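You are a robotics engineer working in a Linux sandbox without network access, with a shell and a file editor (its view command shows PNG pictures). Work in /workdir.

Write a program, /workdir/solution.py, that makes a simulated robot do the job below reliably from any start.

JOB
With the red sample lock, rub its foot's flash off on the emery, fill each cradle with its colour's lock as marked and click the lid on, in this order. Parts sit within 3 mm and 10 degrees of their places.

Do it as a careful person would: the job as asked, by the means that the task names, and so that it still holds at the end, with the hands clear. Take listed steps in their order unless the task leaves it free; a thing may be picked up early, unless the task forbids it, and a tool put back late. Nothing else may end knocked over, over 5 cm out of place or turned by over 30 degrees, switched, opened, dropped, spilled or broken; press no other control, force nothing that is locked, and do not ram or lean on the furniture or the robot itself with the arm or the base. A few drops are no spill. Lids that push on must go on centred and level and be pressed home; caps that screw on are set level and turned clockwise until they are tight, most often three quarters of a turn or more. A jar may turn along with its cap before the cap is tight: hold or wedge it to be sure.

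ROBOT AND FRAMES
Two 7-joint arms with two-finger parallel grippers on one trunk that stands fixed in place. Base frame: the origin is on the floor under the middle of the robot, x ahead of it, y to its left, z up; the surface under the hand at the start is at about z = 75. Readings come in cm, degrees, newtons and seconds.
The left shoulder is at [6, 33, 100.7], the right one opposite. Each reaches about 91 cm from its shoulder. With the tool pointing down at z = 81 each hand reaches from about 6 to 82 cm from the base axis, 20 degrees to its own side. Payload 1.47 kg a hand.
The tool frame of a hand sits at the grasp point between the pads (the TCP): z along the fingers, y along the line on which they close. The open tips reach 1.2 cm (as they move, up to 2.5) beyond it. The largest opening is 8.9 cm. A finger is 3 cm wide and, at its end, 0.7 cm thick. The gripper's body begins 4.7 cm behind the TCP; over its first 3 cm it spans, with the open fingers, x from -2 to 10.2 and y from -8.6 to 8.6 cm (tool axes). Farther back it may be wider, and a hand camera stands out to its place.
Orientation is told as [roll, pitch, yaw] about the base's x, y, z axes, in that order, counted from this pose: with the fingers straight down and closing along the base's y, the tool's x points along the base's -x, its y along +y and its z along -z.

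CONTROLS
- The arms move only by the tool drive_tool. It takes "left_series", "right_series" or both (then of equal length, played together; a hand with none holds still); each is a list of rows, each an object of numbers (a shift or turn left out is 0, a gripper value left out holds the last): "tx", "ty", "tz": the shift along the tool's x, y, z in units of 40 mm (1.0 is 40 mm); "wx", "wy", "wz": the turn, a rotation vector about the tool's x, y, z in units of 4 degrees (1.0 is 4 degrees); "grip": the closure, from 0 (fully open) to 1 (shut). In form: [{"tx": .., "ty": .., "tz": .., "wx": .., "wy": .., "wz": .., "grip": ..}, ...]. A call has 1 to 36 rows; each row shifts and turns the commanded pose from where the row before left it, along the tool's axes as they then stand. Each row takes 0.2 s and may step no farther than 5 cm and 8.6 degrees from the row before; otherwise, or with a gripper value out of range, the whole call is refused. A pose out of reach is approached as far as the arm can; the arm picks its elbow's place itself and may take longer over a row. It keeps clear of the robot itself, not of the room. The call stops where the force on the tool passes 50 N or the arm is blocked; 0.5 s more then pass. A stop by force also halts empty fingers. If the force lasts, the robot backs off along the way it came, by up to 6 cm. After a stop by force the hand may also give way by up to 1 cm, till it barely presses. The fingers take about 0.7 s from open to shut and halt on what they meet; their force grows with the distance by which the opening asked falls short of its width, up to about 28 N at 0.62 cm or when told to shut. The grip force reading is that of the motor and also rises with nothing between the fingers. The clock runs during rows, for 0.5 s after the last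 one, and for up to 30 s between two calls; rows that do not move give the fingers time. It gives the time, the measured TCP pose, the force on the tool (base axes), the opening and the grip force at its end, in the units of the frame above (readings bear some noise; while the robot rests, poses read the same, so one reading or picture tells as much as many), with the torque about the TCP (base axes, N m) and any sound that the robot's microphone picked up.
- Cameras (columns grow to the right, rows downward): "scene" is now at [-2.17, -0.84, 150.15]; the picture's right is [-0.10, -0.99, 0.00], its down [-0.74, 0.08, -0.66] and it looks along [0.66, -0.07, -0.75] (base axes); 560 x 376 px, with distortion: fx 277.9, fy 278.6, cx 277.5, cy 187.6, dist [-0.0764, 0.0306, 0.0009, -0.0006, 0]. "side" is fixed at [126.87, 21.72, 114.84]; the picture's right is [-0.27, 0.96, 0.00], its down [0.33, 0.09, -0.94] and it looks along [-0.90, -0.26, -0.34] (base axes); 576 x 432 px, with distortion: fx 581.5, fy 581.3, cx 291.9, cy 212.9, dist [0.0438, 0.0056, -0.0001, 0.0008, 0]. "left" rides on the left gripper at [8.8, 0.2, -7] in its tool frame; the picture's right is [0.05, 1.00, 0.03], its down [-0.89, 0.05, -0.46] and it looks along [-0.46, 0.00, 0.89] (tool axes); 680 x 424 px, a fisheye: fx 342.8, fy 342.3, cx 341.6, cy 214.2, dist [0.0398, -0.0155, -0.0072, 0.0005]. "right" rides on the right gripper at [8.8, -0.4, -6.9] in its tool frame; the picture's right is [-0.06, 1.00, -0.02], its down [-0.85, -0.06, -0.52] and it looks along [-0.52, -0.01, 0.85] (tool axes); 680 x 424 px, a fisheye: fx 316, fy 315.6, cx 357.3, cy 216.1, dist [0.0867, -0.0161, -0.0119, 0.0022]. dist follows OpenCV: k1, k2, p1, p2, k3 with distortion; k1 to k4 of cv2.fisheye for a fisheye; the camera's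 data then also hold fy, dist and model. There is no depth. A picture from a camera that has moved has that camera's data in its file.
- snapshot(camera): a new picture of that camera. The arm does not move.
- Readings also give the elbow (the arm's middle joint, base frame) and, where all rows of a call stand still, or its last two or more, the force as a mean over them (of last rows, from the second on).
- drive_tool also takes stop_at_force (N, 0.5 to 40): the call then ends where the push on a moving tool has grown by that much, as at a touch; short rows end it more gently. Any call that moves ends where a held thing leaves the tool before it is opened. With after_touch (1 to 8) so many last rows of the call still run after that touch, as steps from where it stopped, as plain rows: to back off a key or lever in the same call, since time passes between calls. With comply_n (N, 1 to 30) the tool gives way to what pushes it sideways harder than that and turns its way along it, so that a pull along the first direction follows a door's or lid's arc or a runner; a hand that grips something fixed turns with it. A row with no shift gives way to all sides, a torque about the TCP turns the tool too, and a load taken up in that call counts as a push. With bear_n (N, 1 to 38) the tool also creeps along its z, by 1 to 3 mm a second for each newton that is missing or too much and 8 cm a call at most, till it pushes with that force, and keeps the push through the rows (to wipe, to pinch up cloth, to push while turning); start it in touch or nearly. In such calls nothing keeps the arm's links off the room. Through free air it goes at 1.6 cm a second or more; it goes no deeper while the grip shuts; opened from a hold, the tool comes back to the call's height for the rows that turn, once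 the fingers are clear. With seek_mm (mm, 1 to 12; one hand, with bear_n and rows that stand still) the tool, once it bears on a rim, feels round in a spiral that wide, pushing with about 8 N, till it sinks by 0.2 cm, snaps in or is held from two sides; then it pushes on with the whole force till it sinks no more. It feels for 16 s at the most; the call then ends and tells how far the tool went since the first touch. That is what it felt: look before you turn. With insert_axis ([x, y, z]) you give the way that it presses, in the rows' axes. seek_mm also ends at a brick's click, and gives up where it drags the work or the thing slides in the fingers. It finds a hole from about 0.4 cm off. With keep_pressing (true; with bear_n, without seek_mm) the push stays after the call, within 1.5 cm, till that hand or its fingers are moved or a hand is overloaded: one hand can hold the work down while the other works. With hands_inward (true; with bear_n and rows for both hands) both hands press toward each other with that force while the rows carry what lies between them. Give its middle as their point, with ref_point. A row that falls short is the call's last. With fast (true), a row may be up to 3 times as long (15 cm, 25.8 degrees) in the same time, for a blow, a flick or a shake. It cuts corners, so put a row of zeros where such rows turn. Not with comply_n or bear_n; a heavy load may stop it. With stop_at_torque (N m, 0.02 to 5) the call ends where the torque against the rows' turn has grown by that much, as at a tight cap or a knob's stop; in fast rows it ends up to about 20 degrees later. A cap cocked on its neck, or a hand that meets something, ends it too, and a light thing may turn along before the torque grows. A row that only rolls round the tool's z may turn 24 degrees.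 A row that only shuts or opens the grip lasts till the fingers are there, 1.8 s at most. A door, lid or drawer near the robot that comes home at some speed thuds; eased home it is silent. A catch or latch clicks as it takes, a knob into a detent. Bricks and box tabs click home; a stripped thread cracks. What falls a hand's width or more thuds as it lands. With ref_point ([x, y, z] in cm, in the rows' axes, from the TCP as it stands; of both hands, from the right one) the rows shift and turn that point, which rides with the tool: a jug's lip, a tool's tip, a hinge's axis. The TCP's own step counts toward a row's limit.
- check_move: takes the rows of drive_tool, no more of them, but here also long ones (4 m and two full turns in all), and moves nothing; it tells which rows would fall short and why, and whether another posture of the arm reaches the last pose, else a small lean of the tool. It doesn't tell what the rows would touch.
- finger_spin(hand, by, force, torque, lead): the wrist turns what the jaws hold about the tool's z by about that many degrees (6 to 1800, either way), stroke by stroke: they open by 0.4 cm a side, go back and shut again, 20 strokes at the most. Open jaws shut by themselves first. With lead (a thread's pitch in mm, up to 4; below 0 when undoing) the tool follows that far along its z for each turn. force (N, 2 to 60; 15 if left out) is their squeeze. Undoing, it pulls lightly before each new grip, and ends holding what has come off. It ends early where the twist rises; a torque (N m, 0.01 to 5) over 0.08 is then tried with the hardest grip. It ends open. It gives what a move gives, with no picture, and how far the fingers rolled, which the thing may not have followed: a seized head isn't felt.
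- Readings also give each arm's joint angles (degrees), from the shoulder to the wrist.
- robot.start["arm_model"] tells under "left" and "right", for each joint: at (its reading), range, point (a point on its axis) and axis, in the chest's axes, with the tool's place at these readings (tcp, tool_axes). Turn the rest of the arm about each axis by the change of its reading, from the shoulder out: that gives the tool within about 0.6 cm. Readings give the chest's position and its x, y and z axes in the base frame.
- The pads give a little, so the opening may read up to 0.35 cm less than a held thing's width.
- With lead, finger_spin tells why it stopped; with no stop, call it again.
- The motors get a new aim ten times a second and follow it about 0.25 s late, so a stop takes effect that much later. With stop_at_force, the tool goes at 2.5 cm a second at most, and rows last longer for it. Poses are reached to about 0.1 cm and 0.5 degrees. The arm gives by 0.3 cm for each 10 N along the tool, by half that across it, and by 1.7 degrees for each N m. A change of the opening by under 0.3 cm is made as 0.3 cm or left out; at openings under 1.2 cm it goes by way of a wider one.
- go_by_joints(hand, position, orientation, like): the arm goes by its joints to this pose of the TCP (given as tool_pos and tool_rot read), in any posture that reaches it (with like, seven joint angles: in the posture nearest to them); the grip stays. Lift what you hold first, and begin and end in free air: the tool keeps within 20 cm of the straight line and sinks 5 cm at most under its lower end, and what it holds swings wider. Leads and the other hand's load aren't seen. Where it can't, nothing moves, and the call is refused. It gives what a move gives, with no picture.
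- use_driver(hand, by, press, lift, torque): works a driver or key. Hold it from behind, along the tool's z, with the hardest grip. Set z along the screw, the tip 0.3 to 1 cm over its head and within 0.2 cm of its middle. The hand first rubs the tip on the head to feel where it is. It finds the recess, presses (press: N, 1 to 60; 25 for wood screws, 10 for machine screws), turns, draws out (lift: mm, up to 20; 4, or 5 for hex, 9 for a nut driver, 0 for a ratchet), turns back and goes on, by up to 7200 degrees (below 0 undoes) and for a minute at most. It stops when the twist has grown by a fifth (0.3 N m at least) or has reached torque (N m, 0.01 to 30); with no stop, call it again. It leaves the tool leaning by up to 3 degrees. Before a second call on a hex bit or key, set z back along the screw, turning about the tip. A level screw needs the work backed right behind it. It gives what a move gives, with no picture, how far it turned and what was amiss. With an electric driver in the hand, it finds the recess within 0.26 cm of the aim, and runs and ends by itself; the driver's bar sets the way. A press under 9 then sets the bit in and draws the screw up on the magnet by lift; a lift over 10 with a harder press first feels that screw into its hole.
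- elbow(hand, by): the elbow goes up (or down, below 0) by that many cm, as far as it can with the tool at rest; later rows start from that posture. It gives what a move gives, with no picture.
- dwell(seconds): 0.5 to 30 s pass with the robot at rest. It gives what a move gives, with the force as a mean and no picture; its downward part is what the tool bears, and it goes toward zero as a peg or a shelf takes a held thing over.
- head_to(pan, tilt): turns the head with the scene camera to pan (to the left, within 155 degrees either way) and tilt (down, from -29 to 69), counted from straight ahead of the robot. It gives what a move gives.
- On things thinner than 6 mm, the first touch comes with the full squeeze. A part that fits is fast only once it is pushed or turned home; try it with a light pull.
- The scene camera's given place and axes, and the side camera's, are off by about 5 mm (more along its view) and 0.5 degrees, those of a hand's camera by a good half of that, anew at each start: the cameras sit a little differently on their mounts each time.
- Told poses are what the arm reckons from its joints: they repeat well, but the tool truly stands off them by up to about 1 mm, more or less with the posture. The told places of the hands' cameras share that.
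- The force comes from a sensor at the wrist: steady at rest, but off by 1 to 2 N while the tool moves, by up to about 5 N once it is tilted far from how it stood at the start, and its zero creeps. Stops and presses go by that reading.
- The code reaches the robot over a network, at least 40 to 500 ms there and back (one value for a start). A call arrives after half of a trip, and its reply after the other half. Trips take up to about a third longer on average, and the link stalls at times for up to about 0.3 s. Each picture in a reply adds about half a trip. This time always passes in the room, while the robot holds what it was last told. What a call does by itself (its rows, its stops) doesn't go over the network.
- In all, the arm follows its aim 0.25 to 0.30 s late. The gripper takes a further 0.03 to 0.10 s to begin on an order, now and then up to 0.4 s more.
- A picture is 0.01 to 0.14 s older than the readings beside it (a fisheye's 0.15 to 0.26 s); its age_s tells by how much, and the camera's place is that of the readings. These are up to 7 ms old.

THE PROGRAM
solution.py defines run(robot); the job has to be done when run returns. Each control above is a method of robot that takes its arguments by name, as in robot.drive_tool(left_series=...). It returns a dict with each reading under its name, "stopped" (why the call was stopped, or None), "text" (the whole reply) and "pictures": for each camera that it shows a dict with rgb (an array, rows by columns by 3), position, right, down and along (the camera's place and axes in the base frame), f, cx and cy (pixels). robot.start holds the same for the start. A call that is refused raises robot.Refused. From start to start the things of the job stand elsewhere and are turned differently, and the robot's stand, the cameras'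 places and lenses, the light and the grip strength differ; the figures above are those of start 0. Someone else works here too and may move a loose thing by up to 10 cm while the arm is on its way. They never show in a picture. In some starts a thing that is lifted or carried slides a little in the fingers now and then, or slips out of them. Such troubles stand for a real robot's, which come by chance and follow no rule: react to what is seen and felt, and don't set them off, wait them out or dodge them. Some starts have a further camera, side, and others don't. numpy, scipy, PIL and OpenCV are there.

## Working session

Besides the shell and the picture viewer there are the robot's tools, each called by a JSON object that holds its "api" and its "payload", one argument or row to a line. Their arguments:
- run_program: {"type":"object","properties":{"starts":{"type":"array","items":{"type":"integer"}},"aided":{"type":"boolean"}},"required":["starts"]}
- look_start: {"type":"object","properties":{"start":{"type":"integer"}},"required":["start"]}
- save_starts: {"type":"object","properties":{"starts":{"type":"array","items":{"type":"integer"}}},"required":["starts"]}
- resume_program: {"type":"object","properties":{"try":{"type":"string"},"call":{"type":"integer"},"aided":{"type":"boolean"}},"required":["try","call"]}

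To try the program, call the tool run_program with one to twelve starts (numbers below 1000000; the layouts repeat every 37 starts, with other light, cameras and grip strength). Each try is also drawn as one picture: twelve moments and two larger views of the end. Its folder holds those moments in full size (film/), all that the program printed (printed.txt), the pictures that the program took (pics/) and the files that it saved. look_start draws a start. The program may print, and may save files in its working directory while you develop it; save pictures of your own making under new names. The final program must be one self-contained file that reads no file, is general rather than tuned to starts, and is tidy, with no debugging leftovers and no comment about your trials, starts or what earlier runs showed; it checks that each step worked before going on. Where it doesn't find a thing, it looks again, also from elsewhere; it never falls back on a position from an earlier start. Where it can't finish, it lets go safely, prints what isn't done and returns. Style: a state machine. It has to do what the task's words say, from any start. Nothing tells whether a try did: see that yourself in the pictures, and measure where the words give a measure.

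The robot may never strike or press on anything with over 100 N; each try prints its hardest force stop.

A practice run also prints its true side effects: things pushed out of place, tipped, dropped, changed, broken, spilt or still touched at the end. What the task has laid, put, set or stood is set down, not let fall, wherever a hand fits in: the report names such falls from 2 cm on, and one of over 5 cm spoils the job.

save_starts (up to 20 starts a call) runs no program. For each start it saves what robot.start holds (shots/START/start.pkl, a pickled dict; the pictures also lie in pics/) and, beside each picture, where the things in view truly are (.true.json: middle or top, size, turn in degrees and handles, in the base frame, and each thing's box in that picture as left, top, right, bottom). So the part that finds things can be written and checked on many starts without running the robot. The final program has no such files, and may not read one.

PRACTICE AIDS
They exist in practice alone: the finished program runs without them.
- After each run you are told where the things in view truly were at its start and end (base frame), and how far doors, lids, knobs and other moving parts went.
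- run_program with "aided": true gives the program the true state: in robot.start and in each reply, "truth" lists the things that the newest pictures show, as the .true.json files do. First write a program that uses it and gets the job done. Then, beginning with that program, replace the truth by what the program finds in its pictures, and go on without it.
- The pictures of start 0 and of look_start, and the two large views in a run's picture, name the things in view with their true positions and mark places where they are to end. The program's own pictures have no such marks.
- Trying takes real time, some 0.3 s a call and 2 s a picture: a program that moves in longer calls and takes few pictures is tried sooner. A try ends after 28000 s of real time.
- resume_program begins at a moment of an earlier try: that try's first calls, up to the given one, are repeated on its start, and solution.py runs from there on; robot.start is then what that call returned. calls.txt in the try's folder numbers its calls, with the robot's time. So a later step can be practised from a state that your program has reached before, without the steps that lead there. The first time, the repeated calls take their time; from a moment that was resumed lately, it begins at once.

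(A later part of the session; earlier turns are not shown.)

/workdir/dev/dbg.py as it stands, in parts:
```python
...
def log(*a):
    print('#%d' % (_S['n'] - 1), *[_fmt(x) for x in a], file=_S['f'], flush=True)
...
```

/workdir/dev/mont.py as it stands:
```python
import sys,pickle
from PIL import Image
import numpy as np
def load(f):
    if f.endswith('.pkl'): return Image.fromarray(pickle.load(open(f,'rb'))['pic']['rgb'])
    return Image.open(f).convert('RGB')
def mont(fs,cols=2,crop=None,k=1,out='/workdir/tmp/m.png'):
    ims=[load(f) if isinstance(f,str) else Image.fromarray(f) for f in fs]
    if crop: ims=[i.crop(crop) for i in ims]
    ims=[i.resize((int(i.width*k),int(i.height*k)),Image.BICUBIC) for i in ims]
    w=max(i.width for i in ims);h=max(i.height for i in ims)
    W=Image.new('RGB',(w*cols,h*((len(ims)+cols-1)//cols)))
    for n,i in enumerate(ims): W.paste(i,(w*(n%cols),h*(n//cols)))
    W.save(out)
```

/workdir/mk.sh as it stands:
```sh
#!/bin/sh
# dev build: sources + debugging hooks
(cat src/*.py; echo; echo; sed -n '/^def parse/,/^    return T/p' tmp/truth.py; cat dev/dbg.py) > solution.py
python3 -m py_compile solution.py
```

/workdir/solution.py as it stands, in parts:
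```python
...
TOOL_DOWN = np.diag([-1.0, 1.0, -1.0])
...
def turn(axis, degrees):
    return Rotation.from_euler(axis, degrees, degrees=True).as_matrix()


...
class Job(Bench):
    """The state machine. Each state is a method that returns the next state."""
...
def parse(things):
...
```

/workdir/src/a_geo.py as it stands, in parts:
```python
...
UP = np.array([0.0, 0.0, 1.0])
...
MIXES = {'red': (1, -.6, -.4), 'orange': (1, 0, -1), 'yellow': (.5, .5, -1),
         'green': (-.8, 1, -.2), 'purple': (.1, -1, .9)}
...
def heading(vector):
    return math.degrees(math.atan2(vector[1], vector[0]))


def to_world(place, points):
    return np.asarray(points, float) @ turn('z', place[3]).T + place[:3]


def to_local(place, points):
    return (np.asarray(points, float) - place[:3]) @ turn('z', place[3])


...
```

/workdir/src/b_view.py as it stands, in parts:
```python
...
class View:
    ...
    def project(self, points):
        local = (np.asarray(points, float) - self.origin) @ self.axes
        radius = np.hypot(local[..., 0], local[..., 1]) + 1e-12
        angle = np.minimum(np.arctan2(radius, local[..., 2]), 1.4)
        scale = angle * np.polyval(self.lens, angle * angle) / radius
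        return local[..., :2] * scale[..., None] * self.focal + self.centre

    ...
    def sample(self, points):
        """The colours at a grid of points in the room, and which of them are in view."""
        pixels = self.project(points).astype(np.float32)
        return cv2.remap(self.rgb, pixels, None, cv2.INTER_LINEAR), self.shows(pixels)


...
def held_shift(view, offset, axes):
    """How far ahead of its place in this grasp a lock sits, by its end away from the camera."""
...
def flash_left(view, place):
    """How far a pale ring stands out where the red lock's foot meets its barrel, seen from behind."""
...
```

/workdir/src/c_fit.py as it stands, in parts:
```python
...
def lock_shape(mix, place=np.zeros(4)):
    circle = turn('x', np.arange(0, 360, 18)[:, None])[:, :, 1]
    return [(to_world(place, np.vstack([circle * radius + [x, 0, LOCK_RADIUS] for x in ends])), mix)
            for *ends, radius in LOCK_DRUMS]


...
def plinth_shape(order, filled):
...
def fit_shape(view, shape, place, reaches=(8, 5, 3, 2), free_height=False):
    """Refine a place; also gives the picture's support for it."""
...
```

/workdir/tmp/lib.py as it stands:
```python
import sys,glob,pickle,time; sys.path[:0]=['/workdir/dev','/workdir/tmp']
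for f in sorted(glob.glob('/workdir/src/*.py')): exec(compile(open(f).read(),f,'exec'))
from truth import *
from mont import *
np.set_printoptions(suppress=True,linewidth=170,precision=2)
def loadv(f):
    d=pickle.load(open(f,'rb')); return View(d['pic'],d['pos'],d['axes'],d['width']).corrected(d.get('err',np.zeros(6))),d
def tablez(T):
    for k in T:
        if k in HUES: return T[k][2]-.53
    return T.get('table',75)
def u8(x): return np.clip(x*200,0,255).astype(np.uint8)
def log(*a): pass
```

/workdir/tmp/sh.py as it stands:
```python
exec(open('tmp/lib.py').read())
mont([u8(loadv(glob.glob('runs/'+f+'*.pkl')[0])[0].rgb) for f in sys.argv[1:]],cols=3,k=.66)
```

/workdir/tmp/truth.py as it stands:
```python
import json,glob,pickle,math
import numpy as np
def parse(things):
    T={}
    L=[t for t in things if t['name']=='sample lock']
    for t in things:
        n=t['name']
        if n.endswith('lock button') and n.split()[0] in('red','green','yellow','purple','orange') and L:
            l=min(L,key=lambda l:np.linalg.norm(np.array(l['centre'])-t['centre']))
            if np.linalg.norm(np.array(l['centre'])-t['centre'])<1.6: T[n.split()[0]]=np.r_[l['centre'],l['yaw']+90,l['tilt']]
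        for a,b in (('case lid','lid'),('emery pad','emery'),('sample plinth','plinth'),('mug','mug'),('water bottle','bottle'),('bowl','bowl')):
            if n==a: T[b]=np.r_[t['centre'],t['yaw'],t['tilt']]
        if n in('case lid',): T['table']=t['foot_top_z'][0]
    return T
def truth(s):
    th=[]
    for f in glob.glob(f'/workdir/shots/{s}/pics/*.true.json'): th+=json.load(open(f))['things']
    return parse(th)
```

```bash
cd /workdir; cat > tmp/lg.sh <<'E'
#!/bin/sh
# compact log view: lg.sh run pattern
grep -E "$2" /workdir/runs/$1/log.txt | cut -c1-170 | tr '\n' ';' | fold -w 4000; echo; echo
E
chmod +x tmp/lg.sh; P='flash|rub |shift|placed|MOVED|CALL|SETBACK|route|inhand| lid |seek|press|lidtop|lidends|second plinth'; for s in 1 2 3; do tmp/lg.sh 018_start$s "$P"; done; tmp/lg.sh 018_start5 lid | cut -c1-1500
```

```text
#7 block lid [37.12 16.43 74.43 100.00] 0.21;#8 block lid [15.81 39.64 74.43 85.00] 0.06;#9 block lid [71.01 15.54 74.43 55.00] 0.03;#10 block lid [76.55 11.73 74.43 130.00] 0.01;#11 block lid [16.23 41.91 74.43 100.00] 0.03;#12 block lid [75.80 20.96 74.43 55.00] 0.02;#13 block lid [38.82 14.37 74.43 130.00] 0.36;#14 block lid [38.68 14.77 74.43 140.00] 0.34;#15 block lid [38.59 13.99 74.43 125.00] 0.54;#16 block lid [38.32 13.81 74.43 125.00] 0.52;#16 fit lid [38.31 13.88 74.43 123.29] 0.66;#18 route red left 25 [54.66 49.71 74.43 90.00];#20 shift0 -0.11 1.07;#21 route red left 0 None;#23 shift0 -0.09 1.07;#24 dark 0.78 0.18 shift 0.01;#24 rub [-0.13 -0.08 -0.19] [-3.60 -5.30 7.30] None;#24 rub [-0.18 -0.12 -0.28] [-2.70 -3.80 6.00] None;#25 shift 0.11;#27 flash 0.19 0.79 [-8.52 0.14 10.24];#29 route red left 0 None;#31 shift0 -0.01 1.07;#32 dark 0.77 0.19 shift 0.09;#32 rub [-0.14 -0.09 -0.14] [-2.80 -3.90 6.00] None;#32 rub [-0.18 -0.13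 -0.22] [-3.20 -3.80 6.20] None;#33 shift 0.11;#35 flash 0.13 0.81 [-8.58 0.01 10.20];#37 route red left 0 None;#39 shift0 -0.13 1.07;#40 dark 0.60 0.20 shift -0.13;#40 rub [-0.14 -0.06 -0.08] [-4.50 -5.30 8.20] None;#40 rub [-0.07 -0.06 -0.18] [-3.00 -4.30 5.80] None;#41 shift -0.09;#43 flash 0.07 0.80 [-8.61 0.14 10.22];#45 route red left 0 None;#47 shift0 -0.13 1.07;#48 dark 0.80 0.20 shift -0.09;#48 rub [-0.19 -0.02 -0.13] [-4.10 -5.40 7.90] None;#48 rub [-0.20 -0.07 -0.24] [-5.00 -5.10 9.00] None;#49 shift -0.03;#51 flash 0.09 0.78 [-8.59 -0.05 10.30];#53 route red left 0 None;#55 shift0 -0.17 1.07;#56 dark 0.60 0.20 shift 0.19;#56 rub [-0.14 -0.13 -0.20] [-2.90 -4.10 4.50] None;#56 rub [-0.17 -0.15 -0.31] [-3.30 -4.30 6.00] None;#57 shift 0.11;#59 flash 0.02 0.76 [-8.50 -0.05 10.24];#60 route yellow left 1 None;#62 shift0 -0.15 1.07;#63 second plinth [-0.09 -0.00 -0.16 0.17] 0.74;#63 shift1 0.11;#64 placed yellow 0.44 [-0.05 -0.06];#65 route green left 1 None;#67 shift0 0.07 1.07;#68 second plinth [0.03 -0.05 0.00 0.08] 0.76;#68 shift1 0.11;#69 placed green 0.44 [-0.04 -0.08];#70 route orange left 4 None;#72 shift0 0.05 1.07;#73 second plinth [0.00 0.06 -0.03 -0.28] 0.72;#73 shift1 0.03;#74 placed orange 0.31 [-0.04 -0.04];#75 route purple left 1 None;#77 shift0 0.09 1.07;#78 second plinth [0.01 -0.04 0.07 -0.05] 0.64;#78 shift1 0.13;#79 placed purple 0.40 [-0.10 -0.22];#80 MOVED purple [51.30 36.80 76.20 189.00 90.00] [51.00 35.30 75.70 10.00 90.00];#80 route red left 1 None;#82 shift0 0.05 1.07;#83 second plinth [0.04 0.02 0.01 0.09] 0.64;#83 shift1 0.09;#84 placed red 0.37 [-0.09 -0.14];#86 block lid [38.18 13.74 74.43 120.00] 0.50;#86 fit lid [38.26 13.90 74.43 123.26] 0.71;#86 route lid left 0 None;#87 second lid [0.11 -0.05 0.00 -0.12] 0.44;#88 shift0 0.95 5.40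;#89 inhand [-0.49 0.02 0.00] -6.50 0.01;#89 SETBACK cover the lid has slid in the fingers;#91 block lid [38.20 13.75 74.43 120.00] 0.58;#91 fit lid [38.26 13.84 74.43 123.23] 0.69;#93 block lid [38.15 13.84 74.43 120.00] 0.52;#93 fit lid [38.26 13.83 74.43 123.17] 0.73;#93 route lid left 0 None;#94 second lid [0.13 -0.03 0.00 -0.10] 0.47;#95 shift0 0.61 5.40;#96 inhand [-0.20 -0.45 0.00] 4.19 0.00;#96 SETBACK cover the lid has slid in the fingers;#96 CALL None | stopped in row 9 (left hand): the force on the tool changed by as much as was asked; the commanded pose now lies on the row's line, as far along as the to;#96 SETBACK recover something is in the way;#96 CALL None | stopped in row 8 (left hand): the force on the tool changed by as much as was asked; the commanded pose now lies on the row's line, as far along as the to;#96 SETBACK recover something is in the way;#96 CALL None | stopped in row 9 (left hand): the force on the tool changed by as much as was asked; the commanded pose now lies on the row's line, as far along as the to;#96 SETBACK recover something is in the way;#96 CALL None | stopped in row 8 (left hand): the force on the tool changed by as much as was asked; the commanded pose now lies on the row's line
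, as far along as the to;#96 SETBACK recover something is in the way;#96 CALL None | stopped in row 9 (left hand): the force on the tool changed by as much as was asked; the commanded pose now lies on the row's line, as far along as the to;#96 SETBACK finish something is in the way;

#4 block lid [59.63 -22.16 76.01 90.00] 0.39;#5 block lid [59.08 -21.73 76.01 120.00] 0.34;#6 block lid [59.02 -15.30 76.01 60.00] 0.15;#7 block lid [61.33 -22.69 76.01 85.00] 0.07;#8 block lid [59.33 -21.96 76.01 105.00] 0.43;#9 block lid [59.14 -21.99 76.01 105.00] 0.86;#9 fit lid [58.99 -22.00 76.01 104.29] 0.65;#11 route red left 0 None;#13 shift0 -0.09 1.08;#14 dark 0.59 0.16 shift -0.15;#14 rub [0.20 0.47 -0.20] [-1.20 3.90 6.10] None;#14 rub [0.18 0.41 -0.30] [-0.80 3.90 5.90] None;#15 shift 0.21;#17 flash 0.02 0.74 [-9.61 -0.59 10.05];#18 route yellow left 16 None;#20 shift0 0.01 1.08;#21 second plinth [-0.09 -0.03 -0.14 0.05] 0.68;#21 shift1 0.07;#22 placed yellow 0.31 [-0.04 -0.11];#23 route red left 25 [55.97 -10.42 76.01 60.00];#25 shift0 -0.07 1.08;#26 route red left 16 None;#28 shift0 0.05 1.08;#29 second plinth [0.04 -0.17 0.30 0.18] 0.53;#29 shift1 0.03;#30 placed red -0.01 [-0.34 -0.47];#30 SETBACK fill the red is not in the hand;#31 MOVED red [73.80 -4.50 77.80 108.00 90.00] [72.50 -5.10 77.30 111.00 90.00];#32 block lid [59.16 -21.97 76.01 105.00] 0.85;#32 fit lid [59.02 -22.08 76.01 104.29] 0.68;#33 route green left 28 [55.97 -10.42 76.01 60.00];#35 shift0 -0.11 1.08;#36 route green left 22 None;#38 shift0 0.01 1.08;#39 second plinth [0.02 0.02 0.61 0.22] 0.46;#39 shift1 0.05;#40 placed green -0.25 [-0.79 -0.82];#40 SETBACK fill the green is not in the hand;#40 CALL None | stopped in row 2 (left hand): the held thing left the tool; the commanded pose is now the measured one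 [78.87 -1.77 82.78] 0.00;#40 SETBACK recover the left hand fell short: stopped in row 2 (left hand): the held thing left the tool; the commanded pose is now the measured one;#42 block lid [58.94 -21.93 76.01 105.00] 0.83;#42 fit lid [59.03 -22.02 76.01 104.31] 0.56;#43 route orange left 31 None;#45 shift0 -0.19 1.08;#46 second plinth [-0.02 0.09 -0.13 -0.12] 0.67;#46 shift1 -0.19;#47 placed orange 0.28 [-0.06 -0.08];#48 route purple left 28 [55.97 -10.42 76.01 60.00];#50 shift0 -0.05 1.08;#51 route purple left 37 None;#53 shift0 -0.27 1.08;#54 second plinth [0.05 0.04 0.06 0.02] 0.63;#54 shift1 -0.21;#55 MOVED green [78.90 -2.70 77.80 108.00 90.00] [79.40 -2.60 77.80 108.00 90.00];#55 placed purple 0.31 [-0.12 -0.14];#68 SETBACK fill the red is not to be seen;#70 block lid [58.91 -21.91 76.01 105.00] 0.85;#70 fit lid [58.99 -22.03 76.01 104.29] 0.48;#82 SETBACK fill the red is not to be seen;#84 block lid [58.91 -22.11 76.01 105.00] 0.83;#84 fit lid [58.96 -22.10 76.01 104.23] 0.47;#96 SETBACK fill the red is not to be seen;#98 block lid [58.88 -22.15 76.01 105.00] 0.83;#98 fit lid [59.02 -22.02 76.01 104.29] 0.50;#110 SETBACK fill the red is not to be seen;#112 block lid [59.14 -22.16 76.01 105.00] 0.82;#112 fit lid [59.00 -22.03 76.01 104.28] 0.53;#124 SETBACK fill the red is not to be seen;#126 block lid [59.02 -21.99 76.01 105.00] 0.85;#126 fit lid [58.99 -22.04 76.01 104.27] 0.52;#138 SETBACK fill the red is not to be seen;

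#4 block lid [43.79 -15.32 75.04 165.00] 0.29;#5 block lid [44.00 -14.47 75.04 175.00] 0.30;#6 block lid [44.32 -14.84 75.04 170.00] 0.34;#7 block lid [43.69 -13.46 75.04 5.00] 0.15;#8 block lid [43.78 -14.55 75.04 145.00] 0.30;#9 block lid [48.91 -15.29 75.04 25.00] 0.16;#10 block lid [49.71 -14.26 75.04 35.00] 0.15;#11 block lid [48.90 -16.93 75.04 165.00] 0.15;#12 block lid [43.96 -14.48 75.04 165.00] 0.51;#13 block lid [44.00 -15.02 75.04 165.00] 0.75;#13 fit lid [44.06 -15.01 75.04 164.10] 0.76;#15 route red left 0 None;#17 shift0 -0.07 1.08;#18 dark 0.68 0.08 shift -0.03;#18 rub [0.24 0.23 -0.35] [0.20 2.80 6.00] None;#18 rub [0.28 0.20 -0.38] [0.10 3.10 6.80] None;#19 shift 0.31;#21 flash 0.00 0.90 [-11.48 -1.00 10.18];#22 route yellow left 7 [43.63 -4.80 75.04 0.00];#24 shift0 0.09 1.08;#25 route yellow left 4 None;#26 MOVED lid [44.10 -15.00 76.20 -16.00 0.00] [37.00 -19.50 76.20 -16.00 0.00];#27 shift0 -0.23 1.08;#28 second plinth [-0.03 0.01 -0.08 0.22] 0.71;#28 shift1 0.01;#29 placed yellow 0.24 [-0.09 -0.20];#30 MOVED yellow [67.70 0.90 76.90 159.00 90.00] [67.40 -0.50 76.40 -20.00 90.00];#30 route purple left 4 None;#32 shift0 0.03 1.08;#33 second plinth [0.04 0.00 0.02 -0.15] 0.66;#33 shift1 -0.01;#34 placed purple 0.25 [-0.11 -0.07];#35 route orange left 4 None;#37 shift0 0.03 1.08;#38 second plinth [-0.02 -0.01 -0.08 -0.05] 0.67;#38 shift1 -0.05;#39 placed orange 0.31 [-0.02 -0.11];#40 route green left 1 None;#42 shift0 0.01 1.08;#43 second plinth [-0.06 -0.02 0.01 0.21] 0.61;#43 shift1 -0.01;#44 placed green 0.49 [-0.09 -0.98];#44 SETBACK fill the green is not in the hand;#45 MOVED purple [65.90 -4.30 76.90 160.00 90.00] [65.90 -3.90 76.90 160.00 90.00];#45 MOVED orange [64.80 -6.90 76.90 160.00 90.00] [64.50 -5.10 76.30 160.00 90.00];#45 MOVED yellow [67.40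 -0.50 76.40 -20.00 90.00] [67.60 -0.10 76.30 -20.00 90.00];#45 MOVED plinth [65.90 -1.40 75.80 -110.00 0.00] [66.00 -1.10 75.80 -110.00 0.00];#45 MOVED green [68.80 3.60 76.90 160.00 90.00] [62.40 6.50 75.50 156.00 90.00];#46 block lid [36.98 -19.10 75.04 165.00] 0.16;#47 block lid [37.13 -19.35 75.04 165.00] 0.24;#48 block lid [37.18 -19.22 75.04 170.00] 0.34;#49 block lid [36.71 -19.20 75.04 165.00] 0.52;#50 block lid [37.28 -19.77 75.04 170.00] 0.53;#50 fit lid [36.89 -19.51 75.04 163.84] 0.74;#51 route red left 4 None;#53 shift0 0.01 1.08;#54 second plinth [-0.01 -0.05 -0.01 0.03] 0.58;#54 shift1 0.09;#55 MOVED yellow [67.60 -0.30 76.40 -20.00 90.00] [67.70 0.00 76.30 -26.00 90.00];#55 placed red 0.22 [-0.15 -0.12];#57 route green left 1 None;#59 shift0 -0.07 1.08;#60 second plinth [0.06 0.25 -0.09 -0.03] 0.50;#60 shift1 -0.03;#61 placed green 0.45 [-0.04 -0.05];#63 block lid [37.00 -19.98 75.04 170.00] 0.48;#63 fit lid [36.96 -19.56 75.04 163.77] 0.64;#63 route lid left 0 None;#64 second lid [0.06 0.01 0.00 -0.01] 0.52;#65 shift0 0.75 5.40;#66 inhand [0.03 0.04 0.00] -0.10 0.36;#67 lid 0.13;#67 lidtop 0.03;#67 press 10 [] [-4.60 1.10 9.50];#67 CALL snap | None [66.19 -1.03 80.31] 0.00;#67 press 16 [snap] [-6.70 3.40 16.00];#67 SETBACK cover the left hand fell short: None;#80 SETBACK recover the plinth is not to be seen;#92 SETBACK recover the plinth is not to be seen;#104 SETBACK recover the plinth is not to be seen;#116 SETBACK recover the plinth is not to be seen;#128 SETBACK recover the plinth is not to be seen;

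#7 block lid [46.45 15.27 74.88 100.00] 0.16;#8 block lid [47.65 14.08 74.88 100.00] 0.12;#9 block lid [77.66 52.44 74.88 175.00] 0.02;#10 block lid [47.32 15.04 74.88 95.00] 0.02;#11 block lid [46.48 14.98 74.88 145.00] 0.18;#12 block lid [46.45 15.59 74.88 140.00] 0.20;#13 block lid [45.64 14.99 74.88 105.00] 0.16;#14 block lid [11.02 41.67 74.88 165.00] 0.03;#15 block lid [44.75 17.24 74.88 125.00] 0.13;#16 block lid [10.83 41.60 74.88 15.00] 0.03;#17 block lid [46.76 15.38 74.88 100.00] 0.18;#18 block lid [45.47 17.00 74.88 115.00] 0.17;#19 block lid [43.38 18.36 74.88 160.00] 0.10;#19 SETBACK survey the lid is not to be seen;#21 block lid [43.81 19.84 74.89 100.00] 0.10;#22 block lid [12.34 42.19 74.89 25.00] 0.02;#23 block lid [46.99 16.25 74.89 85.00] 0.03;#24 block lid [45.82 15.14 74.89 105.00] 0.17;#25 block lid [47.56 14.21 74.89 100.00] 0.12;#26 block lid [16.75 44.74 74.89 65.00] 0.02;#27 block lid [47.33 14.66 74.89 85.00] 0.02;#28 block lid [46.51 14.98 74.89 145.00] 0.18;#29 block lid [46.58 14.82 74.89 125.00] 0.19;#30 block lid [46.37 15.81 74.89 140.00] 0.15;#31 block lid [11.04 41.63 74.89 165.00] 0.02;#32 block lid [44.83 17.35 74.89 125.00] 0.14;#33 block lid [10.37 41.64 74.89 15.00] 0.03;#34 block lid [46.85 15.33 74.89 100.00] 0.17;#35 block lid [45.34 17.19 74.89 115.00] 0.17;#36 block lid [43.63 18.25 74.89 160.00] 0.10;#36 SETBACK survey the lid is not to be seen;#38 block lid [43.87 19.52 74.93 100.00] 0.10;#39 block lid [12.72 41.86 74.93 25.00] 
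4.90 70.00] 0.03;#95 block lid [47.26 14.80 74.90 85.00] 0.02;#96 block lid [46.46 15.02 74.90 145.00] 0.17;#97 block lid [46.55 14.75 74.90 125.00] 0.20;#98 block lid [45.45 14.96 74.90 110.00] 0.15;#99 block lid [11.02 41.76 74.90 165.00] 0.02;#100 block lid [44.88 16.96 74.90 125.00] 0.13;#101 block lid [10.50 41.81 74.90 15.00] 0.03;#102 block lid [47.00 15.17 74.90 100.00] 0.19;#103 block lid [45.36 16.89 74.90 115.00] 0.17;#104 block lid [43.40 18.42 74.90 160.00] 0.11;#104 SETBACK survey the lid is not to be seen;
```

```bash
cd /workdir && python3 tmp/sh.py 018_start1/088 018_start1/089 018_start1/096 018_start5/007 018_start5/011 018_start5/029 018_start3/046 018_start3/066 018_start3/067; cp tmp/m.png tmp/m2.png; cat > tmp/t7.py <<'E'
exec(open('tmp/lib.py').read())
ims=[]
for f in sorted(glob.glob('runs/018*/*_inspect-*.pkl')):
    v,d=loadv(f); p=v.project(d['places']['red'][:3]+UP*.5).astype(int)
    ims.append(u8(v.rgb[p[1]-35:p[1]+35,p[0]-30:p[0]+30]*1.4))
for f in sorted(glob.glob('runs/018*/*_rub-*.pkl')):
    v,d=loadv(f); p=v.project(d['pos']+d['axes'][:,2]*2).astype(int)
    ims.append(u8(v.rgb[p[1]-22:p[1]+48,p[0]-30:p[0]+30]**.6*1.3))
    T=d['truth'].get('red'); _,off,ax=d['held']; R=d['axes']@ax.T; o=d['pos']-R@off
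    print(f[9:20],T,None if T is None else (T[:3]-o)@R-[-.32,0,.525], math.degrees(math.acos(R[2,0])))
mont(ims,cols=7,k=3)
for f in ['018_start1/088','018_start1/089','018_start1/095','018_start1/096']:
    v,d=loadv(glob.glob('runs/'+f+'*')[0]); T=d['truth']
    _,off,ax=d['held']; R=d['axes']@ax.T; lid=np.r_[d['pos']-R@off,heading(R[:,0])]
    print(f,'truth',T.get('lid'),lid,d['width'])
E
python3 tmp/t7.py
```

```text
start1/024_ [ 52.   57.3  79.7 119.   11. ] [-0.14  0.04 -0.11] 10.90169663266599
start1/025_ [ 52.1  57.3  80.7 121.    8. ] [ 0.01  0.02 -0.01] 11.400124204865172
start1/032_ [ 51.9  57.4  79.6 121.   11. ] [-0.1   0.04 -0.06] 10.901135802759923
start1/033_ [ 52.   57.5  80.6 121.    7. ] [ 0.04 -0.06  0.04] 11.500674134498922
start1/040_ [ 52.2  57.4  79.6 113.   11. ] [-0.14 -0.04 -0.05] 11.000055908378068
start1/041_ [ 52.2  57.4  80.6 116.    8. ] [-0.03 -0.05  0.11] 11.200000000000012
start1/048_ [ 52.4  57.3  79.6 114.   12. ] [-0.17  0.03 -0.08] 11.200055549164652
start1/049_ [ 52.5  57.4  80.6 115.    9. ] [ 0.01 -0.02  0.1 ] 11.400345008816
start1/056_ [ 52.2  57.2  79.5 114.   11. ] [-0.2 -0.   0. ] 11.000000000000126
start1/057_ [ 52.3  57.3  80.7 115.    5. ] [ 0.07 -0.01  0.06] 11.200222194350031
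start2/014_ [82.8 16.  81.3  6.  10. ] [-0.04 -0.01 -0.05] 10.800225120489905
start2/015_ [82.7 15.6 81.9  5.   5. ] [ 0.11 -0.08 -0.01] 11.600219467522301
start3/018_ [ 80.3  11.6  80.4 -36.   11. ] [-0.06  0.02 -0.02] 10.700225885787205
start3/019_ [ 80.1  11.3  81.  -37.    1. ] [ 0.09  0.02 -0.03] 11.500343953139478
018_start1/088 truth [ 38.3  14.   75.6 -57.    0. ] [ 38.38  13.88  74.42 123.2 ] 5.4
018_start1/089 truth [ 50.   39.4  78.1 100.    0. ] [ 49.93  39.48  77.47 -80.4 ] 5.4
018_start1/095 truth [ 38.3  14.   75.6 -57.    0. ] [ 38.39  13.79  74.5  123.2 ] 5.4
018_start1/096 truth [50.  39.4 77.5 99.   1. ] [ 50.01  39.55  77.49 -80.7 ] 5.4
```

View /workdir/tmp/m2.png

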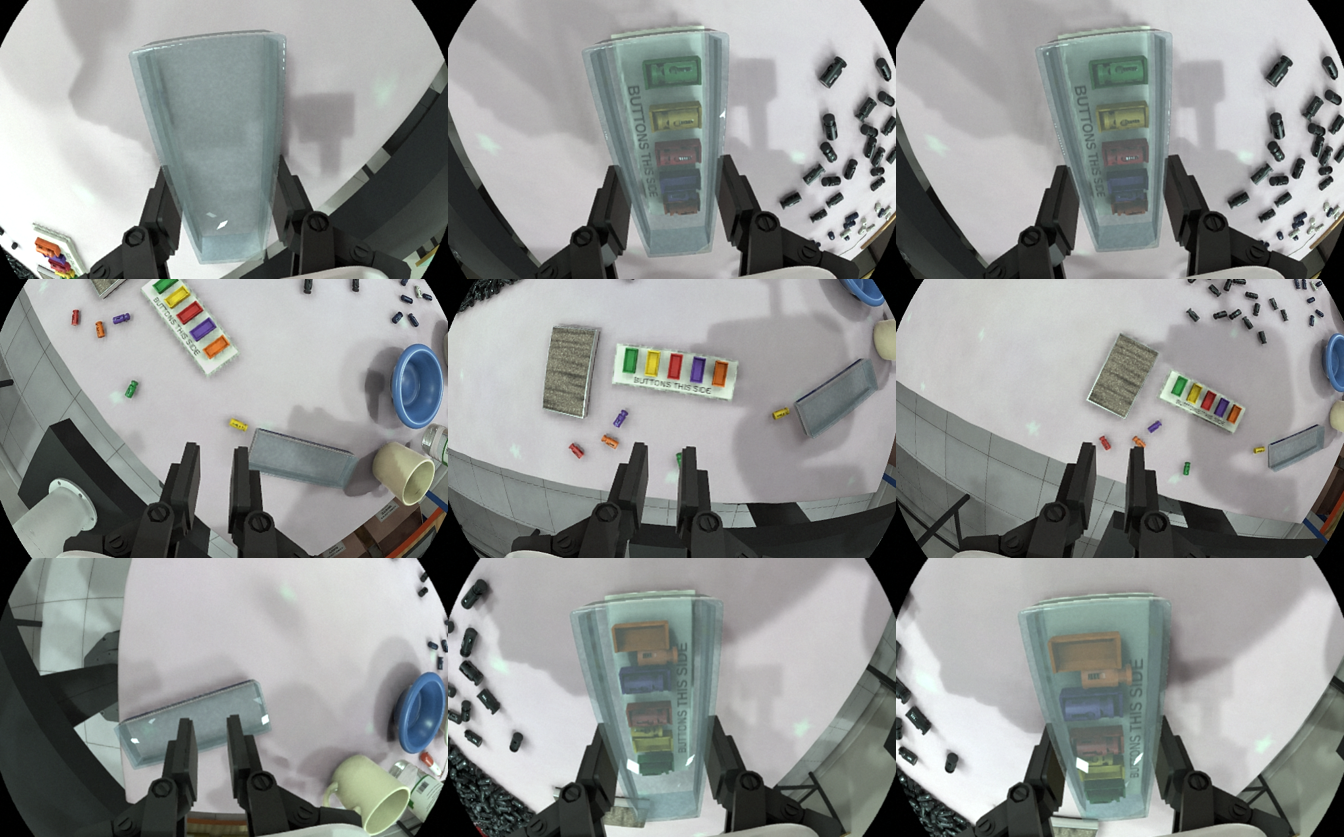

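View /workdir/tmp/m.png

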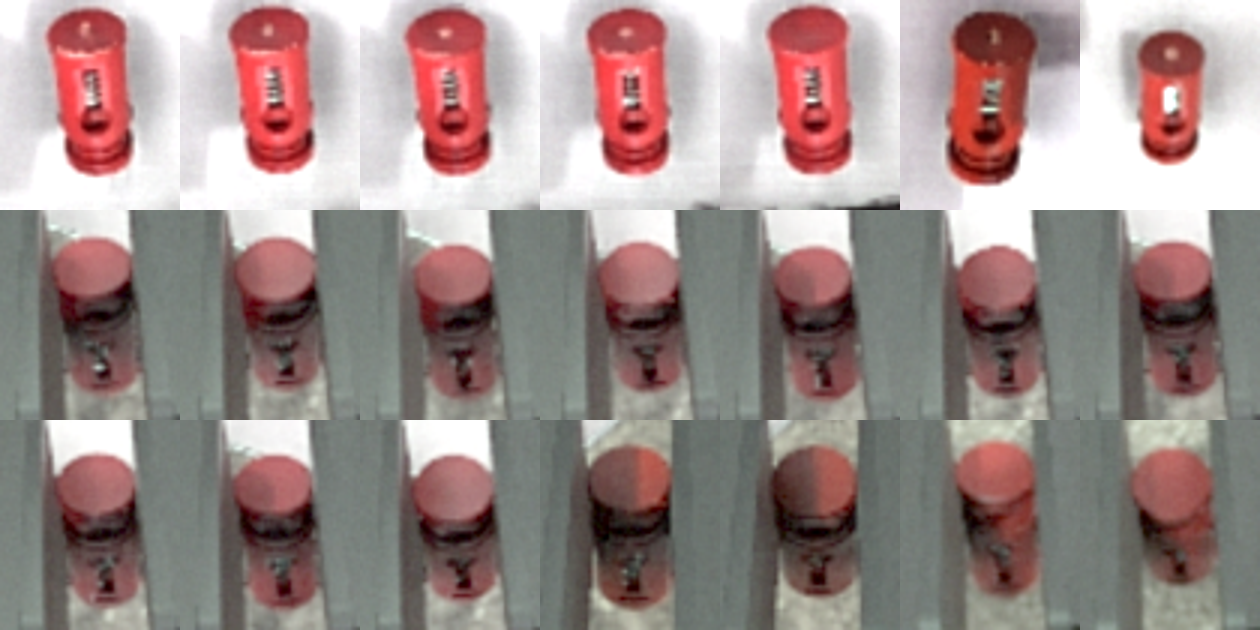

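```bash
cd /workdir && cat > tmp/foot.py <<'E'
exec(open('tmp/lib.py').read())
ims=[]
fs=sum([sorted(glob.glob('runs/%s*/*_inspect-*.pkl'%a)) for a in sys.argv[1:]],[])
for f in fs:
    v,d=loadv(f); pl,s=fit_shape(v,lock_shape(MIXES['red']),d['places']['red'])
    ys,zs=np.meshgrid(np.arange(-.7,.7,.008),np.arange(1.3,-.1,-.008))
    rgb,_=v.sample(to_world(pl,np.dstack([np.full_like(ys,-1.15),ys,zs])))
    im=u8(rgb*1.1/np.median(rgb[0,70:105,0])); cv2.putText(im,'%s %.2f'%(f[5:].split('/')[0].replace('start',''),flash_left(v,pl)),(2,172),0,.45,(0,0,255),1)
    ims.append(im)
mont(ims,cols=8 if len(ims)>12 else 6)
E
python3 tmp/foot.py 017 018
```

```text
(no output)
```

View /workdir/tmp/m.png

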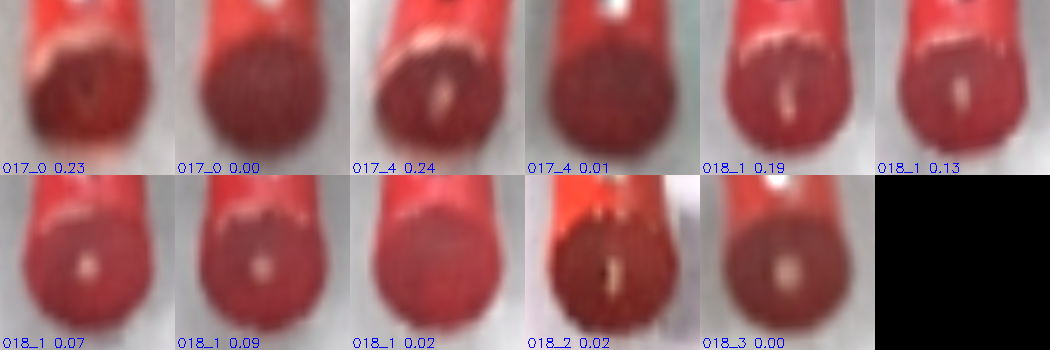

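```bash
cd /workdir && cat > tmp/inhand.py <<'E'
exec(open('tmp/lib.py').read())
for a in sys.argv[1:]:
  for f in sorted(glob.glob('runs/%s/*.pkl'%a)):
    d=pickle.load(open(f,'rb'))
    if not d['held']: continue
    c,off,ax=d['held']; T=d['truth'].get(c); R=d['axes']@ax.T; o=d['pos']-R@off
    if T is None: continue
    e=(T[:3]-o)@R-([-.32,0,.525] if c!='lid' else [0,0,1.35])
    print(f.split('/')[2][:7],c[:3],'%.2f %.2f %.2f t%d'%(*e,T[4]), ('s%.2f'%held_shift(loadv(f)[0],off,ax)) if c!='lid' else '',end=' | ')
  print()
E
python3 tmp/inhand.py 018_start1 018_start2; cat > tmp/t8.py <<'E'
exec(open('tmp/lib.py').read())
ims=[]
for f in ['018_start1/085','018_start2/031','018_start2/069','018_start3/045','018_start3/062','017_start4/046']:
    v,d=loadv(glob.glob('runs/'+f+'*')[0]); T=d['truth']['plinth']
    pl,s=fit_shape(v,plinth_shape(['green','yellow','red','purple','orange'],d['filled']),np.r_[T[:2],T[2]-.95,T[3]])
    xs,ys=np.meshgrid(np.arange(-7.5,7.5,.022),np.arange(2.7,-2.4,-.022))
    ims.append(u8(v.sample(to_world(pl,np.dstack([xs,ys,np.full_like(xs,2.0)])))[0]*1.2)); print(f,s,to_local(pl,v.origin))
mont(ims,cols=2)
E
python3 tmp/t8.py
```

```text
020_tak red -0.16 0.00 -0.02 t90 s-0.11 | 023_tak red -0.20 -0.02 -0.01 t90 s-0.09 | 024_rub red -0.14 0.04 -0.11 t11 s0.01 | 025_rub red 0.01 0.02 -0.01 t8 s0.11 | 031_tak red -0.14 0.01 -0.02 t90 s-0.01 | 032_rub red -0.10 0.04 -0.06 t11 s0.09 | 033_rub red 0.04 -0.06 0.04 t7 s0.11 | 039_tak red -0.18 0.04 0.01 t90 s-0.13 | 040_rub red -0.14 -0.04 -0.05 t11 s-0.13 | 041_rub red -0.03 -0.05 0.11 t8 s-0.09 | 047_tak red -0.22 0.01 0.01 t90 s-0.13 | 048_rub red -0.17 0.03 -0.08 t12 s-0.09 | 049_rub red 0.01 -0.02 0.10 t9 s-0.03 | 055_tak red -0.22 -0.01 0.01 t90 s-0.17 | 056_rub red -0.20 -0.00 0.00 t11 s0.19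 | 057_rub red 0.07 -0.01 0.06 t5 s0.11 | 062_tak yel 0.19 -0.01 -0.02 t90 s-0.15 | 063_sec yel 0.24 -0.00 0.03 t90 s0.11 | 067_tak gre 0.17 0.01 -0.00 t90 s0.07 | 068_sec gre 0.21 0.00 -0.02 t90 s0.11 | 072_tak ora 0.13 -0.02 0.01 t90 s0.05 | 073_sec ora 0.13 0.05 0.01 t90 s0.03 | 077_tak pur 0.13 0.00 -0.02 t90 s0.09 | 078_sec pur 0.24 -0.02 -0.04 t90 s0.13 | 082_tak red 0.21 0.05 -0.02 t90 s0.05 | 083_sec red 0.19 -0.02 0.02 t90 s0.09 | 088_tak lid 0.15 0.00 -0.17 t0  | 089_cov lid 0.10 0.05 -0.72 t0  | 095_tak lid 0.22 -0.04 -0.25 t0  | 096_cov lid 0.15 -0.03 -1.34 t1  | 
013_tak red -0.05 -0.08 -0.04 t90 s-0.09 | 014_rub red -0.04 -0.01 -0.05 t10 s-0.15 | 015_rub red 0.11 -0.08 -0.01 t5 s0.21 | 020_tak yel 0.10 0.01 -0.00 t90 s0.01 | 021_sec yel 0.08 -0.06 -0.02 t90 s0.07 | 025_tak red -0.13 -0.04 -0.03 t90 s-0.07 | 028_tak red 0.04 -0.01 -0.01 t90 s0.05 | 029_sec red -0.01 0.01 0.05 t90 s0.03 | 035_tak gre -0.04 0.03 -0.01 t90 s-0.11 | 038_tak gre -0.03 -0.02 -0.01 t90 s0.01 | 039_sec gre -0.07 0.05 0.06 t90 s0.05 | 045_tak ora -0.16 -0.02 -0.00 t90 s-0.19 | 046_sec ora -0.24 0.05 0.01 t91 s-0.19 | 050_tak pur -0.00 -0.02 -0.01 t90 s-0.05 | 053_tak pur -0.31 0.01 -0.01 t90 s-0.27 | 054_sec pur -0.30 0.02 -0.00 t90 s-0.21 | 
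018_start1/085 0.6871146443195735 [ 0.24  0.65 21.35]
018_start2/031 0.7357965967818362 [ 0.55 -1.31 21.51]
018_start2/069 0.6844898209209683 [ 0.65 -1.59 21.32]
018_start3/045 0.6865326197917305 [-0.73 -0.24 21.28]
018_start3/062 0.6781002793208242 [-1.15 -0.12 21.34]
017_start4/046 0.6934605209900293 [ 0.98  0.1  21.2 ]
```

View /workdir/tmp/m.png

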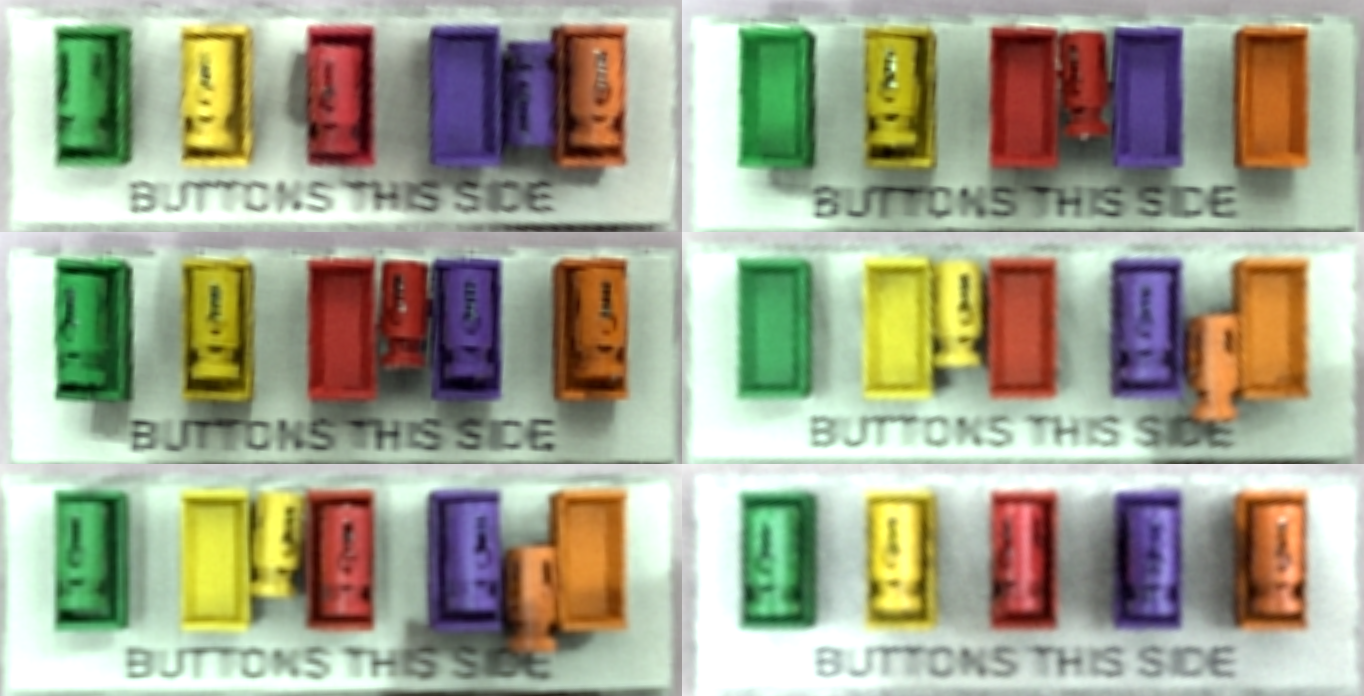

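```bash
cd /workdir && ./mk.sh && cat >> solution.py <<'E'
def run(robot):
    j = Job(robot) if 'arm_model' in robot.start else None
    def show(tag):
        d = robot.snapshot(camera='left'); T = parse(d.get('truth') or [])
        print(tag, d['left_tool_pos'], d['left_tool_rot'], d['left_width'], d['left_wrist_force'], T.get('green'))
        return d
    d = show('start')
    R = turn('xyz', d['left_tool_rot']) @ TOOL_DOWN
    for k in range(3):
        v = R.T @ UP * 0.5 / 4
        r = robot.drive_tool(left_series=[dict(tx=v[0], ty=v[1], tz=v[2])]); show(r['stopped'])
E
```

```text
(no output)
```

{"api": "resume_program", "payload": {
  "try": "runs/018_start3",
  "call": 238,
  "aided": true
}}

```text
start 3: the program crashed; ended at 518 s after 0 calls; force stops 0; side effects: none; picture: runs/019_start3/film.png
truly, at the start (base frame, cm): sample lock middle [68.2, 13.1, 75.4], turned -61.0 degrees; sample lock middle [58.0, -1.5, 75.4], turned -149.0 degrees; sample lock middle [50.9, 2.6, 75.4], turned -178.0 degrees; sample lock middle [52.8, 5.6, 75.4], turned 177.0 degrees; sample lock middle [56.2, 9.3, 75.4], turned -50.0 degrees; case lid middle [44.1, -15.0, 76.2], turned -16.0 degrees; yellow lock button middle [50.9, 1.5, 75.4], slid to -0.0 (shut 0.0, open 0.4); orange lock button middle [57.1, 10.0, 75.4], slid to -0.0 (shut 0.0, open 0.4); purple lock button middle [52.8, 4.5, 75.4], slid to -0.0 (shut 0.0, open 0.4); green lock button middle [58.6, -2.5, 75.4], slid to -0.0 (shut 0.0, open 0.4); sample plinth middle [65.9, -1.4, 75.8], turned -110.0 degrees; mug middle [49.2, -39.2, 79.5], turned 152.0 degrees; red lock button middle [69.2, 13.7, 75.4], slid to -0.0 (shut 0.0, open 0.4); lid middle [59.5, -48.4, 95.9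], turned 70.0 degrees; cord lock middle [74.5, -14.9, 75.4], turned 1.0 degrees; bowl middle [64.8, -37.0, 77.0], turned 21.0 degrees
truly, at the end (base frame, cm): sample lock middle [68.4, 13.2, 75.4], turned -61.0 degrees; sample lock middle [62.4, 6.5, 75.5], turned 66.0 degrees; sample lock middle [67.4, -0.5, 76.4], turned -110.0 degrees; sample lock middle [65.9, -4.3, 76.9], turned 70.0 degrees; sample lock middle [64.8, -6.9, 76.9], turned 70.0 degrees; case lid middle [37.0, -19.5, 76.2], turned -16.0 degrees; yellow lock button middle [66.4, -0.1, 76.4], slid to -0.0 (shut 0.0, open 0.4); sample plinth middle [65.9, -1.4, 75.8], turned -110.0 degrees; purple lock button middle [64.8, -3.9, 76.9], slid to -0.0 (shut 0.0, open 0.4); green lock button middle [61.4, 7.0, 75.5], slid to -0.0 (shut 0.0, open 0.4); red lock button middle [69.4, 13.8, 75.4], slid to -0.0 (shut 0.0, open 0.4); orange lock button middle [63.7, -6.5, 76.9], slid to -0.0 (shut 0.0, open 0.4); springless cord lock middle [80.6, -2.9, 75.4], turned 25.0 degrees; cord lock button middle [81.7, -2.4, 75.4], slid to -0.0 (shut 0.0, open 0.4); emery pad middle [80.1, 11.6, 75.6], turned -124.0 degrees; cord lock middle [74.5, -14.9, 75.4], turned 1.0 degrees
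truly, parts that move: yellow lock button slides from 0 (shut) to 4 (open) mm: -0 at the start, -0 to -0 on the way, -0 at the end; orange lock button slides from 0 (shut) to 4 (open) mm: -0 at the start, -0 to -0 on the way, -0 at the end; purple lock button slides from 0 (shut) to 4 (open) mm: -0 at the start, -0 to -0 on the way, -0 at the end; green lock button slides from 0 (shut) to 4 (open) mm: -0 at the start, -0 to -0 on the way, -0 at the end; red lock button slides from 0 (shut) to 4 (open) mm: -0 at the start, -0 to -0 on the way, -0 at the end; cord lock button slides from 0 (shut) to 4 (open) mm: -0 at the start, -0 to -0 on the way, -0 at the end
Traceback (most recent call last):
  File "solution.py", line 1292, in run
    j = Job(robot) if 'arm_model' in robot.start else None
        ~~~^^^^^^^
  File "solution.py", line 871, in __init__
    super().__init__(robot)
    ~~~~~~~~~~~~~~~~^^^^^^^
  File "solution.py", line 655, in __init__
    self.arms = {side: Arm(robot, side, readings) for side in ('left', 'right')}
                       ~~~^^^^^^^^^^^^^^^^^^^^^^^
  File "solution.py", line 518, in __init__
    self.last_view = self._view(robot.start['pictures'][side])
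                                ~~~~~~~~~~~~~~~~~~~~~~~^^^^^^
KeyError: 'left'
```

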